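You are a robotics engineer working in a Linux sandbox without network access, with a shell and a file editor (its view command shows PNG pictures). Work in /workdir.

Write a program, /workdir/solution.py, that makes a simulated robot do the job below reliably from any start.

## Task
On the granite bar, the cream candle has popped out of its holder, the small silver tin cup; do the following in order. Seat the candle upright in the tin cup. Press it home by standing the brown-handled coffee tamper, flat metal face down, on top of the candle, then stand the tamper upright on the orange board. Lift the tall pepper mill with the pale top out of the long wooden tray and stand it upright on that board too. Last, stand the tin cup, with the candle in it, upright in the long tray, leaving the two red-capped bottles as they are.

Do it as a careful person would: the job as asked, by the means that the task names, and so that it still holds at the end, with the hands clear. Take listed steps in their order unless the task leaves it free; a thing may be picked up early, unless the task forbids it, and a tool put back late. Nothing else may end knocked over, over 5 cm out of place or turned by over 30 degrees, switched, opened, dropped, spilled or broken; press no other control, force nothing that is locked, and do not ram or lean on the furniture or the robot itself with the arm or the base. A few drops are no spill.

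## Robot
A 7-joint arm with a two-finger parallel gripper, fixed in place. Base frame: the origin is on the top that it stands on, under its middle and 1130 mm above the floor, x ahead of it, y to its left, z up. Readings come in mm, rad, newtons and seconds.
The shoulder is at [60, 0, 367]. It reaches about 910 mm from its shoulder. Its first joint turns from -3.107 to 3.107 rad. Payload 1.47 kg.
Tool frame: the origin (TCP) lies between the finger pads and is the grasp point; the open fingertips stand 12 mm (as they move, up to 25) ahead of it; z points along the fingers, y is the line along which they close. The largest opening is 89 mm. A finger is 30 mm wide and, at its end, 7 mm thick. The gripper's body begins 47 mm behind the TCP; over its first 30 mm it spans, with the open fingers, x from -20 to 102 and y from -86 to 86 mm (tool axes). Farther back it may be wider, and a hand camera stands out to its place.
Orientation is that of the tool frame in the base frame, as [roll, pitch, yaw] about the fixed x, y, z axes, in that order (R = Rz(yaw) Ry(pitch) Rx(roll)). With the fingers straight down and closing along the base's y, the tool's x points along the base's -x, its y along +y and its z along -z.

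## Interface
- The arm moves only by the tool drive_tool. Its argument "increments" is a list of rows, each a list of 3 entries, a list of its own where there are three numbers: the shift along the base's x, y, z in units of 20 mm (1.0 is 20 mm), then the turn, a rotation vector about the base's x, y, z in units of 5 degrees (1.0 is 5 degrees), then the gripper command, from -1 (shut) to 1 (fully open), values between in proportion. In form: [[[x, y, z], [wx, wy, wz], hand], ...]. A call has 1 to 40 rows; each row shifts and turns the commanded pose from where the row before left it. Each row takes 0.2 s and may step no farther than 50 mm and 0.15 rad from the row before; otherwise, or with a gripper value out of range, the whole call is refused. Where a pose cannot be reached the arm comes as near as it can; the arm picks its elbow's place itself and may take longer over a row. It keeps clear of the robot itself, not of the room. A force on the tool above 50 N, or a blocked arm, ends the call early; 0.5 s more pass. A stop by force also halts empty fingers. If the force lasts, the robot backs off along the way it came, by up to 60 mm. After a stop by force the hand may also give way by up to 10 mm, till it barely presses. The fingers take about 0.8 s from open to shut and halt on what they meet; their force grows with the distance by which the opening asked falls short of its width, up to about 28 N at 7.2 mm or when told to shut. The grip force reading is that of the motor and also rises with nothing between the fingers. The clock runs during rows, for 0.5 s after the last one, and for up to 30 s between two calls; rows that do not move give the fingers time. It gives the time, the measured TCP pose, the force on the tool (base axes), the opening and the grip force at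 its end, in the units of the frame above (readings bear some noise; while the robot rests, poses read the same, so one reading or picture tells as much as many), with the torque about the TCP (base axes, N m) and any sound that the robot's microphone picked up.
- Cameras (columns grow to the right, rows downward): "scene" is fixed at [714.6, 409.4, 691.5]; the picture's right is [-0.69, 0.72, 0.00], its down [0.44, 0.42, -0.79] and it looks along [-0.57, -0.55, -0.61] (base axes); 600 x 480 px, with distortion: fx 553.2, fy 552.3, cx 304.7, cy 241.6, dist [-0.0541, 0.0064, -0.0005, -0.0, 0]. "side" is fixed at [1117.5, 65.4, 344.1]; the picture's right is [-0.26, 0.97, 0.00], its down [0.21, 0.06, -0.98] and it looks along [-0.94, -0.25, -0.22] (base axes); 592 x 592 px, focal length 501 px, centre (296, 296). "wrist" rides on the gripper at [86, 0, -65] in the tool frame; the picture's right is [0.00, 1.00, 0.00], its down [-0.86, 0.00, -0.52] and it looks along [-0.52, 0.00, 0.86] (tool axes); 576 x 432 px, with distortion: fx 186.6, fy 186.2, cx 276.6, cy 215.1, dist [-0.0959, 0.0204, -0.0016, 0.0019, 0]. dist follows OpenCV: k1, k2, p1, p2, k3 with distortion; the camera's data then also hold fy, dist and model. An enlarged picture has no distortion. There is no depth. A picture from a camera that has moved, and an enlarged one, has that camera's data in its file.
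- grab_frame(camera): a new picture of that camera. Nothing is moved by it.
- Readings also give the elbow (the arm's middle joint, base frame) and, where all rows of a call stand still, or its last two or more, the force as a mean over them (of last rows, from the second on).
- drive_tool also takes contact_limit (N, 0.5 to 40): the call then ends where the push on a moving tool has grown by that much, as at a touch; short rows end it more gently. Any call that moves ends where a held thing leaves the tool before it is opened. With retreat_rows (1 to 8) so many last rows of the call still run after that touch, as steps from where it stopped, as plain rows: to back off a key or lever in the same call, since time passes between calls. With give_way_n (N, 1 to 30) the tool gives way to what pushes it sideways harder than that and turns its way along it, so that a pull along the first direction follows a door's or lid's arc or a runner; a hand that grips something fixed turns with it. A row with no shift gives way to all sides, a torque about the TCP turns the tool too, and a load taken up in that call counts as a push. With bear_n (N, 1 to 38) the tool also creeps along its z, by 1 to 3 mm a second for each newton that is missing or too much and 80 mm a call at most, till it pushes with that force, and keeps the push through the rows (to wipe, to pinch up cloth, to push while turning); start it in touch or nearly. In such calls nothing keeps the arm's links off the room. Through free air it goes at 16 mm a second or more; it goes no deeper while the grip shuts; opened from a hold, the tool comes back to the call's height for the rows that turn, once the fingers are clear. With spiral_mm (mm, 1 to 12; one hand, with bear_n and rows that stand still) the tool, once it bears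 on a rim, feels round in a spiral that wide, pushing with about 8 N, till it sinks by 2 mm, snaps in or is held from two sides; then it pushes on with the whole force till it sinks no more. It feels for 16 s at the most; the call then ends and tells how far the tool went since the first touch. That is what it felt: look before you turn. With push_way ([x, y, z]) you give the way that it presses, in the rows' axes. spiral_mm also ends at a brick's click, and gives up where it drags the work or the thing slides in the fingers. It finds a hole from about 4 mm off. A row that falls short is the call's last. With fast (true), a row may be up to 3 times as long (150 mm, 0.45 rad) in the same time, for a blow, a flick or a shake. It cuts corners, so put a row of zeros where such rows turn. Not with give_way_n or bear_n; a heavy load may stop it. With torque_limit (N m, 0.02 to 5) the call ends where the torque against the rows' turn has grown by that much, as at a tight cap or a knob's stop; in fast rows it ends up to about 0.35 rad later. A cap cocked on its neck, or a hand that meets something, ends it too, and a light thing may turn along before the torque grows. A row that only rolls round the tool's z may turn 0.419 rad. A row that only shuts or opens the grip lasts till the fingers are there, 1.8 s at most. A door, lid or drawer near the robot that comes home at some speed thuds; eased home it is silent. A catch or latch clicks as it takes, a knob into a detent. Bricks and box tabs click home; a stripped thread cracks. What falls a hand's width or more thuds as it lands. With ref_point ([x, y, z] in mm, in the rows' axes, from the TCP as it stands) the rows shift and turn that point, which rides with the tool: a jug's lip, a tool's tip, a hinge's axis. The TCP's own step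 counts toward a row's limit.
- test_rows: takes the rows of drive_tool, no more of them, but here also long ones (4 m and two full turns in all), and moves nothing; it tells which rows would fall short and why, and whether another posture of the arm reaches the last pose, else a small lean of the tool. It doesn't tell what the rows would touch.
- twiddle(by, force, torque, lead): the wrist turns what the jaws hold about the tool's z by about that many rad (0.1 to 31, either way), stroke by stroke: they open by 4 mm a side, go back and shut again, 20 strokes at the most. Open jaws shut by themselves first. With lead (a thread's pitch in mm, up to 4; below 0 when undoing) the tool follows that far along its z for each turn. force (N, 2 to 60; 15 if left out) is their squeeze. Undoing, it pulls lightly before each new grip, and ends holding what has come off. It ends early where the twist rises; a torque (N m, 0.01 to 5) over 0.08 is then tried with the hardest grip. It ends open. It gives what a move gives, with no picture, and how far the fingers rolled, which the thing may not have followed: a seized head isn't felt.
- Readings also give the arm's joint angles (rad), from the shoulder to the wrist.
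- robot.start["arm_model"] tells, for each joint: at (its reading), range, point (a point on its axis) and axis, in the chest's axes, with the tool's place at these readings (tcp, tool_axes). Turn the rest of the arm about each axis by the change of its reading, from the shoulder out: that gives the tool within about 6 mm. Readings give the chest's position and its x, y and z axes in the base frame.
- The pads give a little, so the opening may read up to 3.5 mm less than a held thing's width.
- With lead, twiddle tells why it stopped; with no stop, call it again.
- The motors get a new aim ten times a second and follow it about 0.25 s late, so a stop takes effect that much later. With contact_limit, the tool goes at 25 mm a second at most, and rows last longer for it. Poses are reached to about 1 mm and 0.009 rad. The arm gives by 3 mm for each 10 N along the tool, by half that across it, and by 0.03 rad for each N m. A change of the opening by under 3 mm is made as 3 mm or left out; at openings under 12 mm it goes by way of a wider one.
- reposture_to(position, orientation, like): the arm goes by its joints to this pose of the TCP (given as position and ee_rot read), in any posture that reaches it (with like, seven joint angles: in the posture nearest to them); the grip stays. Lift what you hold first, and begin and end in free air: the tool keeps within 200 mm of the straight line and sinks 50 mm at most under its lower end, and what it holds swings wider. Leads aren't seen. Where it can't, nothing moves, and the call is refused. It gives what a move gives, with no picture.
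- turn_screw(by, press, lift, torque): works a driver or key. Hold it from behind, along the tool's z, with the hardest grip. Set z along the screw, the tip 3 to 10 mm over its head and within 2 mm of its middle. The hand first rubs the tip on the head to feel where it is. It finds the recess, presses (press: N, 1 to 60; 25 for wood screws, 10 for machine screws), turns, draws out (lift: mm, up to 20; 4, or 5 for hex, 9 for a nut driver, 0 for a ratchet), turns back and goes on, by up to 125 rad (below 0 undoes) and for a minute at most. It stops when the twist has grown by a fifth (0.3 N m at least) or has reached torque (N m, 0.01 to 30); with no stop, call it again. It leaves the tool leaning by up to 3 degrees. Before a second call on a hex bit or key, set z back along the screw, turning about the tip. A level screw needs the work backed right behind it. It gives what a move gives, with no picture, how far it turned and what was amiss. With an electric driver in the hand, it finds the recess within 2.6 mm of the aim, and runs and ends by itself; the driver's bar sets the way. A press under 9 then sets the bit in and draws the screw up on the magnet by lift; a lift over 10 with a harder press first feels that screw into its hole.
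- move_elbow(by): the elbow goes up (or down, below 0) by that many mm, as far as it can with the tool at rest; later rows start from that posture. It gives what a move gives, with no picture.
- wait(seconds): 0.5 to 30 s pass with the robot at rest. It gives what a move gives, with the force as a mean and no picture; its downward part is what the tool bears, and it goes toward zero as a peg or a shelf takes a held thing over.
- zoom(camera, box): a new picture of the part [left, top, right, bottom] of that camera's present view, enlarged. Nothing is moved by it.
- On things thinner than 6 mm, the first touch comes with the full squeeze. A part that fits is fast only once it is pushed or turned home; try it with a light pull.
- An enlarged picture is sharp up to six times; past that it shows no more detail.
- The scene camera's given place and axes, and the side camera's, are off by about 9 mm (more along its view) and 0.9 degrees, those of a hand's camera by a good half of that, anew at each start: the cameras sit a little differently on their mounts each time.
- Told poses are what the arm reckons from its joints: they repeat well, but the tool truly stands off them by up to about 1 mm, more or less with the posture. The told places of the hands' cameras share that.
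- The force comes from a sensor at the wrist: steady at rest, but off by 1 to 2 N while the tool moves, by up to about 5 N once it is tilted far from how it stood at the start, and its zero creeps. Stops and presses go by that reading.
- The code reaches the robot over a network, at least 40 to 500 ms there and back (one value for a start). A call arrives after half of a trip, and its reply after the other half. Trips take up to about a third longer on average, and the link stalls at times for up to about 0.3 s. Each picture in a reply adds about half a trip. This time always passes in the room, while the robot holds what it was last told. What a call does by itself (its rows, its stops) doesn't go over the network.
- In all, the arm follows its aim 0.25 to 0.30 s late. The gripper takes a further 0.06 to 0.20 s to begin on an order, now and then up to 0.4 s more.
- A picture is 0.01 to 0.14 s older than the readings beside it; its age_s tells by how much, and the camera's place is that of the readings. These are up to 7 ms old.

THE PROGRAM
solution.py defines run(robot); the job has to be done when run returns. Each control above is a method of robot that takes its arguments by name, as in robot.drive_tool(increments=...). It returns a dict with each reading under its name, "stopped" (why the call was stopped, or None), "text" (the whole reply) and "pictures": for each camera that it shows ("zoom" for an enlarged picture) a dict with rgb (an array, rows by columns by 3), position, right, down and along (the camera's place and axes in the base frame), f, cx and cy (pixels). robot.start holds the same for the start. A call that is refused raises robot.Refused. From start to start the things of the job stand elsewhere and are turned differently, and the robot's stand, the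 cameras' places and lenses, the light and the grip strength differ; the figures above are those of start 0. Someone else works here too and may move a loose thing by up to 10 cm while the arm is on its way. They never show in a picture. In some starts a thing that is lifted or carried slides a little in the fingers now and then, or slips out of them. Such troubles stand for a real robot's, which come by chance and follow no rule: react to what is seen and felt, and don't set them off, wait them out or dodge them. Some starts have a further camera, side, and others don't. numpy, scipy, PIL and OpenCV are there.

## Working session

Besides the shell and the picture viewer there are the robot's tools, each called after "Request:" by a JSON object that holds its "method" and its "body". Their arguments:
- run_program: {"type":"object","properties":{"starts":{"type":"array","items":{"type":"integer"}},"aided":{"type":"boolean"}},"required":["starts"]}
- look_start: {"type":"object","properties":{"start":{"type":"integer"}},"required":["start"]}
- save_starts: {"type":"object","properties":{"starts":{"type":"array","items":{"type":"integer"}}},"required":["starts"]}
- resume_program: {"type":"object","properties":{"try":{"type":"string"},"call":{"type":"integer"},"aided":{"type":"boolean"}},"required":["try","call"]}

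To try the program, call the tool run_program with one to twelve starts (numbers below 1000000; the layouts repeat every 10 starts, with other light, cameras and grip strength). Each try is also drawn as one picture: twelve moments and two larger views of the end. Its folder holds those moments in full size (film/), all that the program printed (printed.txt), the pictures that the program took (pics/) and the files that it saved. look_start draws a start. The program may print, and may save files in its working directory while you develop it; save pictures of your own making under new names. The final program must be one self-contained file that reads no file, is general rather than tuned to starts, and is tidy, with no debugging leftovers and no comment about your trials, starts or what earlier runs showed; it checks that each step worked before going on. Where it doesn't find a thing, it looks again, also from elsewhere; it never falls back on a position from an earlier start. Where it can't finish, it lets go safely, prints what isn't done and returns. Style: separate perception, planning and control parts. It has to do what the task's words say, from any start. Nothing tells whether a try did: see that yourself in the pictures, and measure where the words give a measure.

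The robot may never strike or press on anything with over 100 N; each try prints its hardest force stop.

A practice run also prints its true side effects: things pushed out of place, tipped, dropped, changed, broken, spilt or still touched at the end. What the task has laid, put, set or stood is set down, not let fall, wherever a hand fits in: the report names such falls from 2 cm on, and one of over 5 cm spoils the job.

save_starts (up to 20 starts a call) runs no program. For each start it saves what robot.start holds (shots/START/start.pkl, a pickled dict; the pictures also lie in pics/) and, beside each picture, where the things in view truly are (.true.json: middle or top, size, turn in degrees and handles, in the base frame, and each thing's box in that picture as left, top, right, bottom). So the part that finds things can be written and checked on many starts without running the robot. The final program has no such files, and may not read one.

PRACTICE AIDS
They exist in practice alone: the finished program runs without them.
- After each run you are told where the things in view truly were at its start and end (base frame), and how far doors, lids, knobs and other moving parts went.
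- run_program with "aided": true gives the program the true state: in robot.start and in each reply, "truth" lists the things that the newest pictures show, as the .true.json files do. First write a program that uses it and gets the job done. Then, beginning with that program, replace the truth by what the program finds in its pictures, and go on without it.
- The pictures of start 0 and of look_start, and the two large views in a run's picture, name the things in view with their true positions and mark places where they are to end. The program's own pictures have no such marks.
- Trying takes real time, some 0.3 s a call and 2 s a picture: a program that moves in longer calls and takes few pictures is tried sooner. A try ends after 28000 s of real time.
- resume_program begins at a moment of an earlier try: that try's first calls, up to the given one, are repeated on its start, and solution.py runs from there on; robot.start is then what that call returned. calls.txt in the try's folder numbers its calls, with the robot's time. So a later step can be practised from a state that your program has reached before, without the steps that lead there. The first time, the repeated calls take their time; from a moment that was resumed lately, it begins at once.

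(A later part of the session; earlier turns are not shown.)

```bash
cd /workdir && grep -n -i "stop\|repost" runs/016_*/log.txt | grep -v "contact_limit" | cut -c1-330; echo; grep -v "      T" runs/016_start25/log.txt | sed -n 1,150p | cut -c1-190
```

```text
runs/016_start22/log.txt:107: #77 repost 0 {'position': [476.5, -226.6, 350.6], 'orientation': [3.14, 0.002, -0.503], 'like': [-0.4982694805085665, 0.0, 0.0, 1.972, -0.003, 1.169, 0.009]} t 193.8 [476.8, -226.2, 350.4] F [-0.1, -0.5, -0.1] w 63.9 0.0 
runs/016_start22/log.txt:114: #85 repost 0 {'position': [476.6, -226.9, 351.1], 'orientation': [3.141, 0.0, -0.501], 'like': [-0.4987242453136913, 0.0, 0.0, 1.97, -0.002, 1.169, 0.003]} t 208.7 [476.2, -227.1, 350.9] F [0.3, -0.2, -0.2] w 63.9 0.1 
runs/016_start22/log.txt:118: #88 repost 0 {'position': [476.4, -227.2, 349.6], 'orientation': [-3.14, 0.0, -0.501], 'like': [-0.4994813202391127, 0.0, 0.0, 1.974, 0.0, 1.166, 0.002]} t 213.5 [476.4, -227.2, 349.7] F [0.3, -0.3, -0.1] w 63.9 0.0 
runs/016_start22/log.txt:230: #162 repost 0 {'position': [475.8, -228.0, 350.1], 'orientation': [-3.14, 0.0, -0.504], 'like': [-0.5015682670510332, 0.0, 0.0, 1.97, 0.0, 1.169, 0.002]} t 331.9 [475.3, -228.1, 350.2] F [0.2, -0.2, -0.1] w 59.1 0.1 
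runs/016_start22/log.txt:234: #165 repost 0 {'position': [476.2, -227.3, 349.2], 'orientation': [-3.14, 0.0, -0.504], 'like': [-0.49986843149479626, 0.0, 0.0, 1.974, 0.0, 1.166, 0.003]} t 337.1 [476.2, -227.4, 349.2] F [0.2, 0.0, 0.1] w 59.1 0.1 
runs/016_start22/log.txt:305: #197 repost 0 {'position': [475.6, -227.8, 350.0], 'orientation': [-3.135, 0.0, -0.499], 'like': [-0.5014011442242514, 0.0, 0.0, 1.976, 0.007, 1.166, -0.007]} t 393.2 [475.6, -227.6, 349.1] F [0.4, -0.2, 0.0] w 83.5 0.1 
runs/016_start22/log.txt:309: #200 repost 0 {'position': [475.5, -227.7, 349.9], 'orientation': [-3.134, -0.002, -0.499], 'like': [-0.5013175109826643, 0.0, 0.0, 1.976, 0.007, 1.166, -0.007]} t 398.6 [475.5, -227.7, 350.0] F [0.2, 0.0, -0.1] w 83.5 0.1 
runs/016_start22/log.txt:357: #229 repost 0 {'position': [476.1, -226.5, 350.1], 'orientation': [-3.138, 0.0, -0.503], 'like': [-0.4984875719445857, 0.0, 0.0, 1.974, 0.003, 1.168, 0.0]} t 452.0 [476.2, -226.5, 349.6] F [0.1, 0.1, 0.2] w 78.9 0.1 
runs/016_start22/log.txt:359: #231 repost 0 {'position': [476.3, -226.5, 349.6], 'orientation': [-3.138, 0.0, -0.503], 'like': [-0.4982858123902003, 0.0, 0.0, 1.976, 0.003, 1.168, 0.002]} t 456.3 [476.3, -226.5, 349.6] F [0.2, 0.1, 0.2] w 78.9 0.0 
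runs/016_start22/log.txt:362: #234 repost 0 {'position': [476.3, -226.5, 349.6], 'orientation': [-3.138, 0.0, -0.503], 'like': [-0.4982858123902003, 0.0, 0.0, 1.976, 0.003, 1.168, 0.002]} t 461.6 [476.3, -226.5, 349.6] F [0.3, 0.2, 0.2] w 88.8 0.1 
runs/016_start22/log.txt:365: #238 repost 0 {'position': [476.0, -226.8, 349.1], 'orientation': [3.138, -0.004, -0.503], 'like': [-0.49914459258976873, 0.0, 0.0, 1.981, 0.002, 1.161, 0.003]} t 470.6 [476.1, -226.8, 349.1] F [0.2, 0.2, 0.2] w 88.8 0.1 
runs/016_start22/log.txt:369: #243 repost 0 {'position': [476.5, -226.5, 350.2], 'orientation': [-3.14, 0.0, -0.498], 'like': [-0.49808420236103035, 0.0, 0.0, 1.974, 0.002, 1.168, -0.002]} t 479.5 [476.5, -226.9, 349.3] F [0.5, 0.2, 0.2] w 88.8 0.0 
runs/016_start25/log.txt:110: #80 drive_ 10  t 210.7 [380.9, 383.0, 263.6] F [-0.2, -1.1, 1.2] w 67.6 0.0 ['stops so far: 1, the hardest at 76 N', 'stopped in row 7: the force on the tool passed its limit at 76 N (the readings are from after the stop); the c']
runs/016_start25/log.txt:112: #81 drive_ 6  t 212.8 [379.7, 378.3, 350.1] F [0.0, 0.0, 0.1] w 67.6 0.0 ['stops so far: 1, the hardest at 76 N']
runs/016_start25/log.txt:113: #82 drive_ 1  t 214.4 [379.7, 378.4, 349.9] F [0.07, 0.17, 0.01] w 88.8 0.1 ['stops so far: 1, the hardest at 76 N']
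runs/016_start25/log.txt:114: #83 drive_ 6  t 216.4 [299.3, 260.1, 349.7] F [0.1, 0.4, 0.1] w 88.8 0.1 ['stops so far: 1, the hardest at 76 N']
runs/016_start25/log.txt:115: #85 drive_ 7  t 219.0 [299.6, 109.8, 349.7] F [0.2, 0.3, 0.1] w 88.8 0.1 ['stops so far: 1, the hardest at 76 N']
runs/016_start25/log.txt:116: #87 drive_ 8  t 221.9 [299.6, -89.9, 350.5] F [0.0, 0.3, 0.2] w 88.8 0.1 ['stops so far: 1, the hardest at 76 N']
runs/016_start25/log.txt:117: #89 move_e 0 {'by': 150} t 223.5 [299.8, -89.5, 350.2] F [0.1, 0.4, 0.2] w 88.8 0.0 ['out of reach, approached as far as the arm can: row 1', 'stops so far: 1, the hardest at 76 N']
runs/016_start25/log.txt:118: #90 drive_ 8  t 225.9 [299.6, -290.2, 350.0] F [0.1, 0.4, 0.2] w 88.8 0.0 ['stops so far: 1, the hardest at 76 N']
runs/016_start25/log.txt:119: #92 move_e 0 {'by': 150} t 227.6 [299.7, -290.2, 349.9] F [0.1, 0.2, 0.0] w 88.8 0.1 ['out of reach, approached as far as the arm can: row 1', 'stops so far: 1, the hardest at 76 N']
runs/016_start25/log.txt:120: #93 drive_ 8  t 229.9 [299.6, -490.9, 349.8] F [0.2, 0.0, 0.1] w 88.8 0.1 ['stops so far: 1, the hardest at 76 N']
runs/016_start25/log.txt:135: #95 drive_ 21  t 265.4 [347.0, -59.8, 150.3] F [0.1, 0.0, 0.2] w 88.8 0.1 ['stops so far: 1, the hardest at 76 N']
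runs/016_start25/log.txt:137: #98 drive_ 10  t 269.0 [346.6, -59.6, 349.6] F [0.0, 0.0, 0.2] w 88.8 0.0 ['stops so far: 1, the hardest at 76 N']
runs/016_start25/log.txt:140: #100 drive_ 16  t 273.9 [377.1, 380.2, 350.3] F [0.2, -0.1, 0.1] w 88.8 0.1 ['stops so far: 1, the hardest at 76 N']
runs/016_start25/log.txt:141: #101 drive_ 1  t 275.0 [377.2, 379.9, 350.1] F [-0.02, -0.13, 0.09] w 67.6 0.0 ['stops so far: 1, the hardest at 76 N']
runs/016_start25/log.txt:145: #103 drive_ 1  t 277.1 [377.2, 379.9, 350.1] F [-0.02, -0.13, 0.06] w 88.8 0.1 ['stops so far: 1, the hardest at 76 N']
runs/016_start25/log.txt:146: #104 drive_ 13  t 280.6 [300.6, 259.6, 349.7] F [0.1, -0.1, 0.1] w 88.8 0.0 ['stops so far: 1, the hardest at 76 N']
runs/016_start25/log.txt:147: #106 drive_ 7  t 283.2 [299.9, 109.7, 349.6] F [0.2, 0.0, 0.0] w 88.8 0.0 ['stops so far: 1, the hardest at 76 N']
runs/016_start25/log.txt:148: #108 drive_ 8  t 286.1 [300.1, -90.2, 349.8] F [0.0, 0.2, 0.2] w 88.8 0.1 ['stops so far: 1, the hardest at 76 N']
runs/016_start25/log.txt:149: #110 move_e 0 {'by': 150} t 287.9 [300.3, -89.5, 349.7] F [0.1, -0.1, 0.2] w 88.8 0.0 ['out of reach, approached as far as the arm can: row 1', 'stops so far: 1, the hardest at 76 N']
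runs/016_start25/log.txt:150: #111 drive_ 8  t 290.4 [299.4, -290.7, 350.2] F [0.0, 0.3, 0.2] w 88.8 0.1 ['stops so far: 1, the hardest at 76 N']
runs/016_start25/log.txt:151: #113 drive_ 8  t 293.2 [300.3, -489.8, 350.0] F [-0.1, 0.3, 0.2] w 88.8 0.2 ['stops so far: 1, the hardest at 76 N']
runs/016_start25/log.txt:166: #115 drive_ 21  t 326.4 [345.9, -59.5, 149.7] F [0.2, 0.1, 0.2] w 88.8 0.1 ['stops so far: 1, the hardest at 76 N']
runs/016_start25/log.txt:168: #118 drive_ 10  t 330.2 [346.0, -59.6, 350.5] F [0.3, 0.1, 0.0] w 88.8 0.0 ['stops so far: 1, the hardest at 76 N']
runs/016_start25/log.txt:171: #120 drive_ 16  t 335.0 [377.0, 379.8, 351.0] F [0.0, 0.1, -0.1] w 88.8 0.0 ['stops so far: 1, the hardest at 76 N']
runs/016_start25/log.txt:172: #121 drive_ 1  t 336.4 [377.2, 379.3, 351.0] F [0.1, 0.02, 0.19] w 67.6 0.1 ['stops so far: 1, the hardest at 76 N']
runs/016_start25/log.txt:176: #123 drive_ 1  t 338.4 [377.2, 379.3, 350.9] F [0.1, 0.01, 0.2] w 88.8 0.0 ['stops so far: 1, the hardest at 76 N']
runs/016_start25/log.txt:177: #124 drive_ 13  t 341.8 [300.2, 259.9, 350.9] F [0.5, -0.1, 0.1] w 88.8 0.1 ['stops so far: 1, the hardest at 76 N']
runs/016_start25/log.txt:178: #126 drive_ 7  t 344.4 [299.9, 108.6, 350.5] F [0.2, 0.0, 0.3] w 88.8 0.1 ['stops so far: 1, the hardest at 76 N']
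runs/016_start25/log.txt:179: #128 drive_ 8  t 347.3 [299.7, -90.7, 350.6] F [0.4, -0.1, 0.2] w 88.8 0.0 ['stops so far: 1, the hardest at 76 N']
runs/016_start25/log.txt:180: #130 move_e 0 {'by': 150} t 349.1 [300.1, -90.2, 350.7] F [0.2, 0.0, 0.1] w 88.8 0.1 ['out of reach, approached as far as the arm can: row 1', 'stops so far: 1, the hardest at 76 N']
runs/016_start25/log.txt:181: #131 drive_ 8  t 351.5 [299.7, -290.8, 350.1] F [0.0, 0.0, 0.1] w 88.8 0.0 ['stops so far: 1, the hardest at 76 N']
runs/016_start25/log.txt:182: #133 drive_ 8  t 354.3 [300.3, -490.3, 349.5] F [0.2, 0.0, 0.3] w 88.8 0.0 ['stops so far: 1, the hardest at 76 N']
runs/016_start25/log.txt:197: #135 drive_ 21  t 389.7 [346.5, -58.5, 149.8] F [0.1, -0.1, 0.2] w 88.8 0.1 ['stops so far: 1, the hardest at 76 N']
runs/016_start25/log.txt:199: #138 drive_ 10  t 393.5 [346.9, -58.7, 350.7] F [-0.1, 0.0, 0.2] w 88.8 0.1 ['stops so far: 1, the hardest at 76 N']
runs/016_start25/log.txt:202: #140 drive_ 16  t 398.4 [376.4, 379.9, 350.1] F [-0.3, 0.2, 0.3] w 88.8 0.0 ['stops so far: 1, the hardest at 76 N']
runs/016_start25/log.txt:203: #141 drive_ 1  t 399.8 [376.6, 379.6, 350.0] F [0.07, -0.16, 0.24] w 67.6 0.0 ['stops so far: 1, the hardest at 76 N']
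runs/016_start25/log.txt:207: #143 drive_ 1  t 401.9 [376.8, 379.6, 351.1] F [0.09, -0.13, 0.16] w 88.8 0.1 ['stops so far: 1, the hardest at 76 N']
runs/016_start25/log.txt:208: #144 drive_ 13  t 405.3 [299.5, 260.0, 350.1] F [0.2, 0.0, 0.1] w 88.8 0.1 ['stops so far: 1, the hardest at 76 N']
runs/016_start25/log.txt:209: #146 drive_ 7  t 407.8 [299.3, 110.4, 350.2] F [0.1, 0.2, 0.2] w 88.8 0.0 ['stops so far: 1, the hardest at 76 N']
runs/016_start25/log.txt:210: #148 drive_ 8  t 410.7 [299.5, -89.4, 350.3] F [0.1, -0.1, 0.3] w 88.8 0.1 ['stops so far: 1, the hardest at 76 N']
runs/016_start25/log.txt:211: #150 move_e 0 {'by': 150} t 412.6 [299.6, -89.4, 350.0] F [0.1, 0.2, 0.3] w 88.8 0.0 ['out of reach, approached as far as the arm can: row 1', 'stops so far: 1, the hardest at 76 N']
runs/016_start25/log.txt:212: #151 drive_ 8  t 415.1 [299.9, -290.4, 350.4] F [0.2, 0.1, 0.3] w 88.8 0.1 ['stops so far: 1, the hardest at 76 N']
runs/016_start25/log.txt:213: #153 drive_ 8  t 418.0 [299.5, -490.9, 350.0] F [0.2, -0.2, 0.2] w 88.8 0.1 ['stops so far: 1, the hardest at 76 N']
runs/016_start25/log.txt:228: #155 drive_ 21  t 452.1 [347.0, -59.6, 150.2] F [-0.1, -0.3, 0.2] w 88.8 0.1 ['stops so far: 1, the hardest at 76 N']
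runs/016_start25/log.txt:230: #158 drive_ 10  t 455.8 [347.0, -60.0, 350.3] F [0.2, 0.0, 0.1] w 88.8 0.0 ['stops so far: 1, the hardest at 76 N']
runs/016_start25/log.txt:233: #160 drive_ 16  t 460.6 [377.7, 380.3, 350.3] F [0.0, -0.2, 0.1] w 88.8 0.0 ['stops so far: 1, the hardest at 76 N']
runs/016_start25/log.txt:234: #161 drive_ 1  t 462.1 [377.7, 380.0, 350.0] F [0.0, -0.21, 0.11] w 67.6 0.0 ['stops so far: 1, the hardest at 76 N']
runs/016_start25/log.txt:238: #163 drive_ 1  t 464.1 [377.7, 380.0, 350.0] F [0.02, -0.21, 0.13] w 88.8 0.0 ['stops so far: 1, the hardest at 76 N']
runs/016_start25/log.txt:239: #164 drive_ 13  t 467.5 [300.3, 259.4, 349.8] F [0.0, -0.1, 0.3] w 88.8 0.1 ['stops so far: 1, the hardest at 76 N']
runs/016_start25/log.txt:240: #166 drive_ 7  t 470.1 [300.2, 109.7, 350.1] F [0.0, -0.1, 0.3] w 88.8 0.0 ['stops so far: 1, the hardest at 76 N']
runs/016_start25/log.txt:241: #168 drive_ 8  t 473.0 [300.2, -90.5, 350.3] F [-0.1, -0.1, 0.3] w 88.8 0.0 ['stops so far: 1, the hardest at 76 N']
runs/016_start25/log.txt:242: #170 move_e 0 {'by': 150} t 475.0 [300.8, -89.9, 350.0] F [0.1, -0.3, 0.2] w 88.8 0.0 ['out of reach, approached as far as the arm can: row 1', 'stops so far: 1, the hardest at 76 N']
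runs/016_start25/log.txt:243: #171 drive_ 8  t 477.4 [299.2, -290.6, 350.1] F [0.2, -0.1, 0.2] w 88.8 0.1 ['stops so far: 1, the hardest at 76 N']
runs/016_start25/log.txt:244: #173 drive_ 8  t 480.3 [300.1, -490.7, 350.0] F [0.0, 0.1, 0.2] w 88.8 0.1 ['stops so far: 1, the hardest at 76 N']
runs/016_start25/log.txt:259: #175 drive_ 21  t 515.5 [346.6, -58.9, 149.8] F [0.1, -0.2, 0.3] w 88.8 0.1 ['stops so far: 1, the hardest at 76 N']
runs/016_start25/log.txt:261: #178 drive_ 10  t 519.1 [346.9, -59.1, 350.5] F [-0.1, -0.1, 0.2] w 88.8 0.1 ['stops so far: 1, the hardest at 76 N']
runs/016_start25/log.txt:264: #180 drive_ 16  t 524.0 [377.6, 380.6, 350.6] F [0.2, -0.2, 0.1] w 88.8 0.2 ['stops so far: 1, the hardest at 76 N']
runs/016_start25/log.txt:265: #181 drive_ 1  t 525.4 [377.7, 380.1, 350.7] F [0.0, -0.24, 0.31] w 67.6 0.0 ['stops so far: 1, the hardest at 76 N']
runs/016_start25/log.txt:269: #183 drive_ 1  t 527.4 [377.7, 380.1, 350.7] F [-0.05, -0.24, 0.36] w 88.8 0.0 ['stops so far: 1, the hardest at 76 N']
runs/016_start25/log.txt:270: #184 drive_ 13  t 530.9 [300.0, 259.6, 350.7] F [0.1, -0.1, 0.2] w 88.8 0.2 ['stops so far: 1, the hardest at 76 N']
runs/016_start25/log.txt:271: #186 drive_ 7  t 533.5 [300.4, 109.9, 350.5] F [0.2, 0.1, 0.1] w 88.8 0.0 ['stops so far: 1, the hardest at 76 N']
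runs/016_start25/log.txt:272: #188 drive_ 8  t 536.3 [299.9, -90.1, 350.5] F [-0.1, -0.1, 0.4] w 88.8 0.1 ['stops so far: 1, the hardest at 76 N']
runs/016_start25/log.txt:273: #190 move_e 0 {'by': 150} t 538.0 [299.9, -89.7, 350.5] F [-0.2, 0.0, 0.2] w 88.8 0.1 ['out of reach, approached as far as the arm can: row 1', 'stops so far: 1, the hardest at 76 N']
runs/016_start25/log.txt:274: #191 drive_ 8  t 540.4 [300.2, -290.3, 350.2] F [0.0, 0.0, 0.0] w 88.8 0.0 ['stops so far: 1, the hardest at 76 N']
runs/016_start25/log.txt:275: #193 move_e 0 {'by': 150} t 542.1 [300.3, -290.4, 350.2] F [0.1, -0.3, 0.2] w 88.8 0.2 ['out of reach, approached as far as the arm can: row 1', 'stops so far: 1, the hardest at 76 N']
runs/016_start25/log.txt:276: #194 drive_ 8  t 544.6 [300.7, -489.9, 350.3] F [-0.1, -0.1, 0.2] w 88.8 0.1 ['stops so far: 1, the hardest at 76 N']
runs/016_start25/log.txt:291: #196 drive_ 21  t 576.7 [347.2, -59.3, 150.0] F [0.2, -0.3, 0.3] w 88.8 0.1 ['stops so far: 1, the hardest at 76 N']
runs/016_start25/log.txt:293: #199 drive_ 10  t 580.4 [347.5, -58.7, 350.6] F [0.3, -0.3, 0.3] w 88.8 0.0 ['stops so far: 1, the hardest at 76 N']
runs/016_start25/log.txt:296: #201 drive_ 16  t 585.1 [377.8, 380.7, 351.0] F [0.2, -0.3, 0.3] w 88.8 0.1 ['stops so far: 1, the hardest at 76 N']
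runs/016_start25/log.txt:297: #202 drive_ 1  t 586.5 [378.0, 380.3, 350.9] F [0.15, -0.33, 0.17] w 67.6 0.0 ['stops so far: 1, the hardest at 76 N']
runs/016_start25/log.txt:301: #204 drive_ 1  t 588.4 [378.0, 380.3, 350.9] F [0.15, -0.33, 0.16] w 88.8 0.0 ['stops so far: 1, the hardest at 76 N']
runs/016_start25/log.txt:302: #205 drive_ 13  t 591.9 [300.9, 259.5, 350.6] F [0.2, -0.3, 0.3] w 88.8 0.0 ['stops so far: 1, the hardest at 76 N']
runs/016_start25/log.txt:303: #207 drive_ 7  t 594.6 [300.1, 110.1, 350.6] F [0.2, -0.2, 0.2] w 88.8 0.0 ['stops so far: 1, the hardest at 76 N']
runs/016_start25/log.txt:304: #209 drive_ 8  t 597.4 [300.7, -89.8, 350.2] F [0.2, -0.3, 0.1] w 88.8 0.0 ['stops so far: 1, the hardest at 76 N']
runs/016_start25/log.txt:305: #211 move_e 0 {'by': 150} t 599.2 [300.7, -89.4, 350.9] F [0.1, -0.2, 0.2] w 88.8 0.0 ['out of reach, approached as far as the arm can: row 1', 'stops so far: 1, the hardest at 76 N']
runs/016_start25/log.txt:306: #212 drive_ 8  t 601.5 [300.1, -290.2, 349.6] F [0.1, -0.3, 0.0] w 88.8 0.0 ['stops so far: 1, the hardest at 76 N']
runs/016_start25/log.txt:307: #214 drive_ 8  t 604.4 [299.8, -490.7, 349.3] F [0.0, -0.3, 0.1] w 88.8 0.1 ['stops so far: 1, the hardest at 76 N']
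< truncated lines 90-164 >
...hardest at 76 N']
runs/016_start25/log.txt:519: #350 drive_ 7  t 987.0 [299.8, 109.5, 350.1] F [0.3, -0.1, 0.2] w 88.4 0.1 ['stops so far: 1, the hardest at 76 N']
runs/016_start25/log.txt:520: #352 drive_ 8  t 989.8 [300.5, -91.1, 350.4] F [0.4, -0.2, 0.2] w 88.4 0.0 ['stops so far: 1, the hardest at 76 N']
runs/016_start25/log.txt:521: #354 move_e 0 {'by': 150} t 991.6 [300.2, -90.0, 350.4] F [0.2, -0.3, 0.2] w 88.4 0.0 ['out of reach, approached as far as the arm can: row 1', 'stops so far: 1, the hardest at 76 N']
runs/016_start25/log.txt:522: #355 drive_ 8  t 994.0 [299.9, -290.4, 349.8] F [0.3, 0.0, 0.1] w 88.4 0.1 ['stops so far: 1, the hardest at 76 N']
runs/016_start25/log.txt:523: #357 drive_ 8  t 997.0 [300.2, -490.1, 349.8] F [0.3, 0.0, 0.3] w 88.4 0.1 ['stops so far: 1, the hardest at 76 N']
runs/016_start25/log.txt:538: #359 drive_ 21  t 1028.2 [347.3, -59.7, 149.7] F [0.5, -0.3, 0.3] w 88.4 0.1 ['stops so far: 1, the hardest at 76 N']
runs/016_start25/log.txt:540: #362 drive_ 10  t 1031.8 [347.5, -59.5, 350.5] F [0.3, -0.1, 0.2] w 88.4 0.2 ['stops so far: 1, the hardest at 76 N']
runs/016_start25/log.txt:543: #364 drive_ 16  t 1036.6 [377.5, 380.1, 350.5] F [0.4, -0.1, 0.4] w 88.4 0.0 ['stops so far: 1, the hardest at 76 N']
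runs/016_start25/log.txt:544: #365 drive_ 1  t 1038.0 [377.7, 379.6, 350.3] F [0.41, -0.12, 0.3] w 67.6 0.0 ['stops so far: 1, the hardest at 76 N']
runs/016_start31/log.txt:11: #4 repost 0 {'position': [476.5, -227.5, 349.5], 'orientation': [3.141, 0.003, -0.501], 'like': [-0.49993530313070333, 0.0, 0.0, 1.969, 0.019, 1.171, -0.016]} t 13.8 [476.3, -227.3, 349.7] F [-0.1, 0.3, -0.5] w 88.7 0.0 
runs/016_start31/log.txt:13: #6 repost 0 {'position': [476.3, -227.3, 349.7], 'orientation': [3.141, 0.002, -0.508], 'like': [-0.4997673775419767, 0.0, 0.0, 1.97, 0.01, 1.169, 0.0]} t 18.5 [476.3, -227.3, 349.6] F [0.4, -0.1, 0.4] w 88.7 0.0 
runs/016_start31/log.txt:16: #9 repost 0 {'position': [476.3, -227.4, 350.6], 'orientation': [3.141, 0.002, -0.497], 'like': [-0.49995240493463106, 0.0, 0.0, 1.969, 0.009, 1.173, -0.009]} t 24.5 [476.3, -227.5, 350.5] F [0.1, 0.3, -0.1] w 88.7 0.1 
runs/016_start31/log.txt:22: #17 repost 0 {'position': [475.6, -227.1, 350.3], 'orientation': [-3.138, 0.005, -0.499], 'like': [-0.5001050377357795, 0.0, 0.0, 1.969, 0.016, 1.175, -0.014]} t 39.4 [475.5, -226.6, 349.9] F [0.2, -0.1, 0.1] w 88.7 0.0 
runs/016_start31/log.txt:26: #22 repost 0 {'position': [476.8, -226.8, 350.3], 'orientation': [3.138, -0.005, -0.499], 'like': [-0.498337572399446, 0.0, 0.0, 1.977, -0.009, 1.162, 0.009]} t 52.8 [476.5, -227.1, 350.1] F [0.3, 0.1, -0.1] w 88.7 0.1 

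 #0 start 0  t 0.0 [420.9, 274.9, 370.2] F [0.0, 0.0, 0.0] w 88.8 0.1 
 #1 drive_ 1  t 0.9 [421.0, 274.7, 370.2] F [-0.01, -0.01, -0.01] w 88.8 0.0 
 #2 drive_ 31  t 7.9 [300.0, -289.8, 349.8] F [0.0, 0.2, -0.1] w 88.8 0.1 
 #4 drive_ 8  t 10.7 [300.3, -89.3, 349.9] F [0.0, 0.1, 0.3] w 88.8 0.0 
 #6 drive_ 8  t 13.6 [300.8, 110.3, 349.7] F [-0.1, 0.1, 0.1] w 88.8 0.0 
 #8 drive_ 7  t 16.9 [300.3, 260.0, 350.1] F [0.0, -0.1, -0.1] w 88.8 0.0 
 #10 move_e 0 {'by': 150} t 18.6 [300.2, 259.6, 350.0] F [0.0, -0.1, 0.2] w 88.8 0.0 ['out of reach, approached as far as the arm can: row 1']
 #11 drive_ 27  t 24.8 [300.3, -490.1, 349.6] F [0.1, 0.1, 0.1] w 88.8 0.1 
 #13 drive_ 9  t 29.3 [380.0, -490.4, 349.4] F [0.1, 0.2, 0.1] w 88.8 0.1 
 #15 drive_ 8  t 32.1 [380.4, -288.7, 350.0] F [0.1, 0.2, 0.3] w 88.8 0.1 
 #17 drive_ 8  t 35.0 [380.3, -90.0, 349.6] F [0.1, 0.2, 0.1] w 88.8 0.1 
 #19 drive_ 8  t 38.0 [379.5, 109.9, 349.9] F [0.0, 0.1, 0.0] w 88.8 0.0 
 #21 drive_ 7  t 40.7 [380.2, 259.6, 349.8] F [0.1, 0.0, 0.0] w 88.8 0.0 
 #23 drive_ 27  t 47.4 [240.0, -489.8, 349.2] F [0.0, 0.3, -0.3] w 88.8 0.0 
 #25 drive_ 8  t 50.3 [239.7, -290.0, 349.6] F [0.0, -0.1, 0.1] w 88.8 0.1 
 #27 drive_ 8  t 53.8 [239.8, -90.4, 349.6] F [0.3, -0.1, 0.1] w 88.8 0.0 
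 #29 drive_ 8  t 56.6 [239.6, 109.9, 350.2] F [0.1, 0.0, 0.2] w 88.8 0.0 
 #31 move_e 0 {'by': 150} t 58.7 [240.3, 109.3, 350.0] F [0.0, 0.1, 0.3] w 88.8 0.0 ['out of reach, approached as far as the arm can: row 1']
 #32 drive_ 7  t 61.0 [239.7, 260.8, 349.5] F [0.0, 0.0, -0.2] w 88.8 0.1 
find orange board [278.36 175.85   2.    -0.99   0.12   0.  ] 0.86 ERR [-3.6  0.8  0. ]
find long tray [ 271.05 -380.32   31.      0.      1.      0.  ] 0.54 ERR [ 1.1 -0.3  0. ]
find bottle [ 271.7  -474.39  130.      0.      0.      1.  ] 0.51 
find bottle [ 271.55 -394.75  130.      0.      0.      1.  ] 0.5 
find pepper mill [ 270.39 -299.94  136.      0.      0.      1.  ] 0.71 ERR [-0.6  0.1  0. ]
find tamper [376.54 380.42  42.5    0.     0.     1.  ] 0.61 ERR [-3.5  0.4 -0.5]
find cup with the candle [459.57 -32.41  43.     0.     0.     1.  ] 0.23 ERR [112.6  25.6   0.3]
    or [ 319.25 -492.73   45.08    0.98   -0.      0.19] 0.3 ERR [ -45.1 -434.7   16.7]
    or [ 319.8  -427.11   41.85    0.99    0.      0.11] 0.3 ERR [ -44.8 -369.2   14.9]
find tin cup [344.29 -56.82  25.3    0.     0.     1.  ] 0.71 ERR [-2.7  1.2  0.3]
find candle [453.76 -33.91  35.     0.     0.     1.  ] 0.74 ERR [-1.2  1.1  0. ]
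 #34 drive_ 10  t 94.2 [278.0, 175.5, 169.2] F [0.1, 0.0, 0.1] w 88.8 0.1 
 #36 drive_ 9  t 97.3 [278.0, 176.0, 350.1] F [0.3, 0.2, -0.1] w 88.8 0.0 
 #37 drive_ 31  t 104.3 [278.3, 175.5, 169.7] F [0.1, 0.2, 0.3] w 88.8 0.1 
find orange board [279.   175.95   2.    -0.99   0.12   0.  ] 0.87 ERR [-3.  1.  0.]
find long tray [ 271.69 -378.8    31.      0.      1.      0.  ] 0.55 ERR [1.7 1.2 0. ]
find bottle [ 273.2 -473.6  130.     0.     0.     1. ] 0.54 
find bottle [ 272.92 -393.92  130.      0.      0.      1.  ] 0.53 
find pepper mill [ 271.79 -299.63  136.      0.      0.      1.  ] 0.73 ERR [0.8 0.4 0. ]
find tamper [377.59 381.09  42.5    0.     0.     1.  ] 0.61 ERR [-2.4  1.1 -0.5]
find cup with the candle [464.04 -38.54  43.     0.     0.     1.  ] 0.25 ERR [117.   19.5   0.3]
find tin cup [345.25 -56.54  25.3    0.     0.     1.  ] 0.71 ERR [-1.8  1.5  0.3]
find candle [454.81 -33.62  35.     0.     0.     1.  ] 0.75 ERR [-0.2  1.4  0. ]
mount [-1.85  1.31 -1.56] [-0.38  0.09  0.37]
=== STEP seat the candle in the cup
 #39 move_e 0 {'by': 150} t 136.0 [278.3, 175.7, 170.2] F [0.1, 0.1, -0.1] w 88.8 0.0 ['out of reach, approached as far as the arm can: row 1']
 #40 drive_ 9  t 138.7 [277.9, 175.5, 350.3] F [0.2, 0.1, 0.2] w 88.8 0.1 
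 #41 move_e 0 {'by': 150} t 140.0 [278.1, 175.4, 350.0] F [0.0, 0.3, 0.2] w 88.8 0.0 ['out of reach, approached as far as the arm can: row 1']
 #42 drive_ 26  t 146.0 [345.2, -55.9, 150.2] F [-0.1, 0.1, 0.2] w 88.8 0.1 
  refit tin cup 0.79 2.6 ERR [-0.3 -0.7  0.3]
 #45 drive_ 10  t 149.8 [345.4, -55.8, 350.1] F [-0.1, 0.1, 0.2] w 88.8 0.1 
grasps [(1.7, [-15.0, 0.0, 0.0]), (1.7, [0.0, 0.0, 0.0]), (1.7, [-30.0, 0.0, 0.0])]
 #46 test every row is in reach
 #47 drive_ 6  t 152.6 [455.8, -32.9, 349.8] F [-0.1, 0.3, 0.1] w 88.8 0.0 
 #48 drive_ 1  t 154.1 [455.5, -33.2, 349.8] F [-0.07, 0.3, 0.06] w 72.0 0.1 
  refit orange board 0.77 1.49 ERR [-1.9 -0.1  0. ]
  refit long tray 0.75 2.52 ERR [ 2.6 -1.2  0. ]
  refit pepper mill 0.57 3.63 ERR [-1.6 -2.4  0. ]
  refit tamper 0.45 2.85 ERR [-4.4  3.1 -0.5]
  refit tin cup 0.69 4.0 ERR [-3.9  1.1  0.3]
  refit candle 0.75 2.06 ERR [-1.9  0.2  0. ]
 #50 drive_ 10  t 157.6 [455.1, -33.4, 149.0] F [0.3, 0.2, 0.2] w 72.0 0.0 
  refit tin cup 0.6 1.2 ERR [-1.5 -0.8  0.3]
  refit candle 0.79 1.06 ERR [-0.2  0.3  0. ]
 #53 drive_ 18 {'contact_limit': 6.0} t 163.0 [455.0, -35.1, 73.1] F [0.1, 0.1, 0.2] w 72.0 0.0 
 #54 drive_ 1  t 165.2 [455.0, -35.1, 73.4] F [0.02, 0.29, 0.29] w 44.0 22.0 
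placings 1.74 [-14.94   0.    -0.17]
 #56 test every row is in reach
 #57 drive_ 4  t 168.2 [455.2, -34.5, 89.3] F [0.0, 0.2, -0.8] w 44.0 21.0 
load candle [-0.21 -0.01 -0.02] 0.91 ERR [-0.1 -0.4  0.1]
 #59 drive_ 5 {'contact_limit': 2.5} t 171.4 [415.2, -44.1, 89.5] F [0.1, 0.1, -0.7] w 44.0 22.5 
load candle [-0.41  0.03  0.16] 0.9 ERR [ 0.8 -0.   0.5]
 #61 drive_ 6  t 173.9 [414.8, -44.4, 144.6] F [0.1, 0.0, -0.8] w 43.6 20.7 
load candle [0.34 0.75 0.36] 0.85 ERR [ 0.9 -0.3 -0.1]
 #63 drive_ 7 {'contact_limit': 2.5} t 178.1 [347.3, -57.8, 145.2] F [0.2, 0.3, -0.8] w 43.6 21.6 
load candle [3.31 0.85 0.28] 0.84 ERR [0.4 0.2 0.5]
  refit tin cup 0.73 0.31 ERR [-0.1 -0.4  0.3]
 #65 drive_ 38 {'contact_limit': 4.0} t 183.8 [347.4, -58.2, 101.3] F [0.1, 0.3, -1.2] w 43.6 21.3 ['stopped in row 22: the force on the tool changed by as much as was asked; the commanded p
 #66 drive_ 14 {'bear_n': 9.0, 'push_way': [0, 0, -1]} t 187.4 [347.7, -58.5, 93.1] F [-1.72, 0.89, 5.3] w 43.6 20.8 
proud 12.02
 #67 drive_ 1  t 189.3 [347.8, -58.4, 93.0] F [-0.02, 0.25, 0.23] w 63.6 0.0 
 #68 drive_ 9  t 192.0 [347.3, -58.7, 175.9] F [0.1, 0.3, 0.4] w 63.6 0.1 
  refit cup with the candle 0.77 0.97 ERR [-0.5 -0.1  0.3]
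=== STEP press the candle home with the tamper
 #71 drive_ 9  t 195.5 [346.6, -58.3, 347.9] F [0.1, 0.2, -0.2] w 63.6 0.0 
 #72 drive_ 9  t 198.1 [347.7, -58.1, 148.3] F [0.1, 0.0, 0.3] w 63.6 0.1 
  refit cup with the candle 0.77 0.28 ERR [-0.5  0.1  0.3]
 #75 drive_ 10  t 201.8 [347.7, -57.9, 349.0] F [0.3, 0.3, -0.2] w 63.6 0.0 
grasps [(0.8, [15.0, 0.0, 0.0]), (0.8, [30.0, 0.0, 0.0]), (0.9, [-0.0, 0.0, 0.0])]
 #76 test every row is in reach
 #77 drive_ 16  t 206.7 [377.4, 382.2, 348.7] F [0.0, 0.2, 0.0] w 63.6 0.2 
 #78 drive_ 1  t 208.2 [377.8, 381.7, 348.8] F [0.17, 0.15, 0.06] w 67.6 0.2 
  refit orange board 0.77 0.59 ERR [-2.4  0.8  0. ]
  refit tamper 0.58 3.26 ERR [-0.2 -1.4 -0.5]
  refit cup with the candle 0.52 4.26 ERR [-0.6 -4.1  0.3]
 #80 drive_ 10  t 210.7 [380.9, 383.0, 263.6] F [-0.2, -1.1, 1.2] w 67.6 0.0 ['stops so far: 1, the hardest at 76 N', 'stopped in row 7: the force on the tool passed its limit at 76 N (the r
=== SETBACK the hand met something
 #81 drive_ 6  t 212.8 [379.7, 378.3, 350.1] F [0.0, 0.0, 0.1] w 67.6 0.0 ['stops so far: 1, the hardest at 76 N']
 #82 drive_ 1  t 214.4 [379.7, 378.4, 349.9] F [0.07, 0.17, 0.01] w 88.8 0.1 ['stops so far: 1, the hardest at 76 N']
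 #83 drive_ 6  t 216.4 [299.3, 260.1, 349.7] F [0.1, 0.4, 0.1] w 88.8 0.1 ['stops so far: 1, the hardest at 76 N']
 #85 drive_ 7  t 219.0 [299.6, 109.8, 349.7] F [0.2, 0.3, 0.1] w 88.8 0.1 ['stops so far: 1, the hardest at 76 N']
 #87 drive_ 8  t 221.9 [299.6, -89.9, 350.5] F [0.0, 0.3, 0.2] w 88.8 0.1 ['stops so far: 1, the hardest at 76 N']
 #89 move_e 0 {'by': 150} t 223.5 [299.8, -89.5, 350.2] F [0.1, 0.4, 0.2] w 88.8 0.0 ['out of reach, approached as far as the arm can: row 1', 'stops so far: 1, the hardest at 76 N']
 #90 drive_ 8  t 225.9 [299.6, -290.2, 350.0] F [0.1, 0.4, 0.2] w 88.8 0.0 ['stops so far: 1, the hardest at 76 N']
 #92 move_e 0 {'by': 150} t 227.6 [299.7, -290.2, 349.9] F [0.1, 0.2, 0.0] w 88.8 0.1 ['out of reach, approached as far as the arm can: row 1', 'stops so far: 1, the hardest at 76 N']
 #93 drive_ 8  t 229.9 [299.6, -490.9, 349.8] F [0.2, 0.0, 0.1] w 88.8 0.1 ['stops so far: 1, the hardest at 76 N']
find orange board [278.94 175.54   2.    -0.99   0.12   0.  ] 0.89 ERR [-3.1  0.5  0. ]
find long tray [ 271.17 -381.98   31.     -0.      1.      0.  ] 0.59 ERR [ 1.2 -2.   0. ]
find bottle [ 273.16 -474.33  130.      0.      0.      1.  ] 0.57 
find bottle [ 273.06 -393.46  130.      0.      0.      1.  ] 0.56 
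find pepper mill [ 271.72 -299.7   136.      0.      0.      1.  ] 0.75 ERR [0.7 0.3 0. ]
find tamper [377.16 379.9   42.5    0.     0.     1.  ] 0.66 ERR [-2.8 -0.1 -0.5]
find cup with the candle [346.8  -59.6   43.01   0.     0.     1.  ] 0.68 ERR [-1.2 -1.6  0.3]
find tin cup [345.28 -58.91  25.3    0.     0.     1.  ] 0.56 ERR [-2.7 -0.9  0.3]
    or [523.55 572.    29.19  -0.93   0.32   0.19] 0.41 ERR [175.5 630.    4.2]
    or [ 213.35 -296.09   97.69    0.91   -0.01   -0.41] 0.35 ERR [-134.6 -238.1   72.7]
find candle [346.65 -57.71  35.     0.     0.     1.  ] 0.48 ERR [ -1.4   0.3 -17. ]
    or [ 529.74 -108.47   21.8    -0.      1.      0.  ] 0.44 ERR [181.7 -50.5 -30.2]
    or [ 366.48 -505.73   33.71   -0.99   -0.01   -0.12] 0.31 ERR [  18.5 -447.7  -18.3]
=== STEP press the candle home with the tamper
 #95 drive_ 21  t 265.4 [347.0, -59.8, 150.3] F [0.1, 0.0, 0.2] w 88.8 0.1 ['stops so far: 1, the hardest at 76 N']
  refit cup with the candle 0.79 1.66 ERR [-0.5 -0.1  0.3]
 #98 drive_ 10  t 269.0 [346.6, -59.6, 349.6] F [0.0, 0.0, 0.2] w 88.8 0.0 ['stops so far: 1, the hardest at 76 N']
grasps [(1.1, [75.0, 0.0, 0.0]), (1.1, [-45.0, 0.0, 0.0]), (1.1, [-45.0, 0.0, 10.0])]
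 #99 test every row is in reach
 #100 drive_ 16  t 273.9 [377.1, 380.2, 350.3] F [0.2, -0.1, 0.1] w 88.8 0.1 ['stops so far: 1, the hardest at 76 N']
 #101 drive_ 1  t 275.0 [377.2, 379.9, 350.1] F [-0.02, -0.13, 0.09] w 67.6 0.0 ['stops so far: 1, the hardest at 76 N']
  refit orange board 0.77 1.82 ERR [-2.5  2.3  0. ]
  refit tamper 0.2 47.41 ERR [-35.1 -34.9  -0.5]
=== SETBACK the tamper is not where it was
 #103 drive_ 1  t 277.1 [377.2, 379.9, 350.1] F [-0.02, -0.13, 0.06] w 88.8 0.1 ['stops so far: 1, the hardest at 76 N']
 #104 drive_ 13  t 280.6 [300.6, 259.6, 349.7] F [0.1, -0.1, 0.1] w 88.8 0.0 ['stops so far: 1, the hardest at 76 N']
 #106 drive_ 7  t 283.2 [299.9, 109.7, 349.6] F [0.2, 0.0, 0.0] w 88.8 0.0 ['stops so far: 1, the hardest at 76 N']
 #108 drive_ 8  t 286.1 [300.1, -90.2, 349.8] F [0.0, 0.2, 0.2] w 88.8 0.1 ['stops so far: 1, the hardest at 76 N']
 #110 move_e 0 {'by': 150} t 287.9 [300.3, -89.5, 349.7] F [0.1, -0.1, 0.2] w 88.8 0.0 ['out of reach, approached as far as the arm can: row 1', 'stops so far: 1, the hardest at 76 N']
 #111 drive_ 8  t 290.4 [299.4, -290.7, 350.2] F [0.0, 0.3, 0.2] w 88.8 0.1 ['stops so far: 1, the hardest at 76 N']
 #113 drive_ 8  t 293.2 [300.3, -489.8, 350.0] F [-0.1, 0.3, 0.2] w 88.8 0.2 ['stops so far: 1, the hardest at 76 N']
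find orange board [278.98 174.89   2.    -0.99   0.12   0.  ] 0.9 ERR [-3.  -0.1  0. ]
find long tray [ 271.39 -381.82   31.     -0.      1.      0.  ] 0.58 ERR [ 1.4 -1.8  0. ]
find bottle [ 272.73 -474.06  130.      0.      0.      1.  ] 0.58 
find bottle [ 272.67 -393.54  130.      0.      0.      1.  ] 0.57 
find pepper mill [ 271.63 -299.72  136.      0.      0.      1.  ] 0.77 ERR [0.6 0.3 0. ]
find tamper [377.44 379.84  42.5    0.     0.     1.  ] 0.67 ERR [-2.6 -0.2 -0.5]
find cup with the candle [346.82 -59.63  43.01   0.     0.     1.  ] 0.67 ERR [-1.2 -1.6  0.3]
find tin cup [346.55 -59.92  25.3    0.     0.     1.  ] 0.55 ERR [-1.5 -1.9  0.3]
    or [531.43  45.37  29.19   0.98   0.01   0.19] 0.41 ERR [183.4 103.4   4.2]
    or [ 213.77 -295.95   98.95    0.91   -0.02   -0.4 ] 0.38 ERR [-134.2 -238.    74. ]
find candle [346.44 -57.13  35.     0.     0.     1.  ] 0.45 ERR [ -1.6   0.9 -17. ]
    or [ 529.37 -183.56   21.8     0.      1.      0.  ] 0.43 ERR [ 181.4 -125.6  -30.2]
    or [ 355.72 -416.64   61.31    0.12    0.46    0.88] 0.28 ERR [   7.7 -358.6    9.3]
=== STEP press the candle home with the tamper
```

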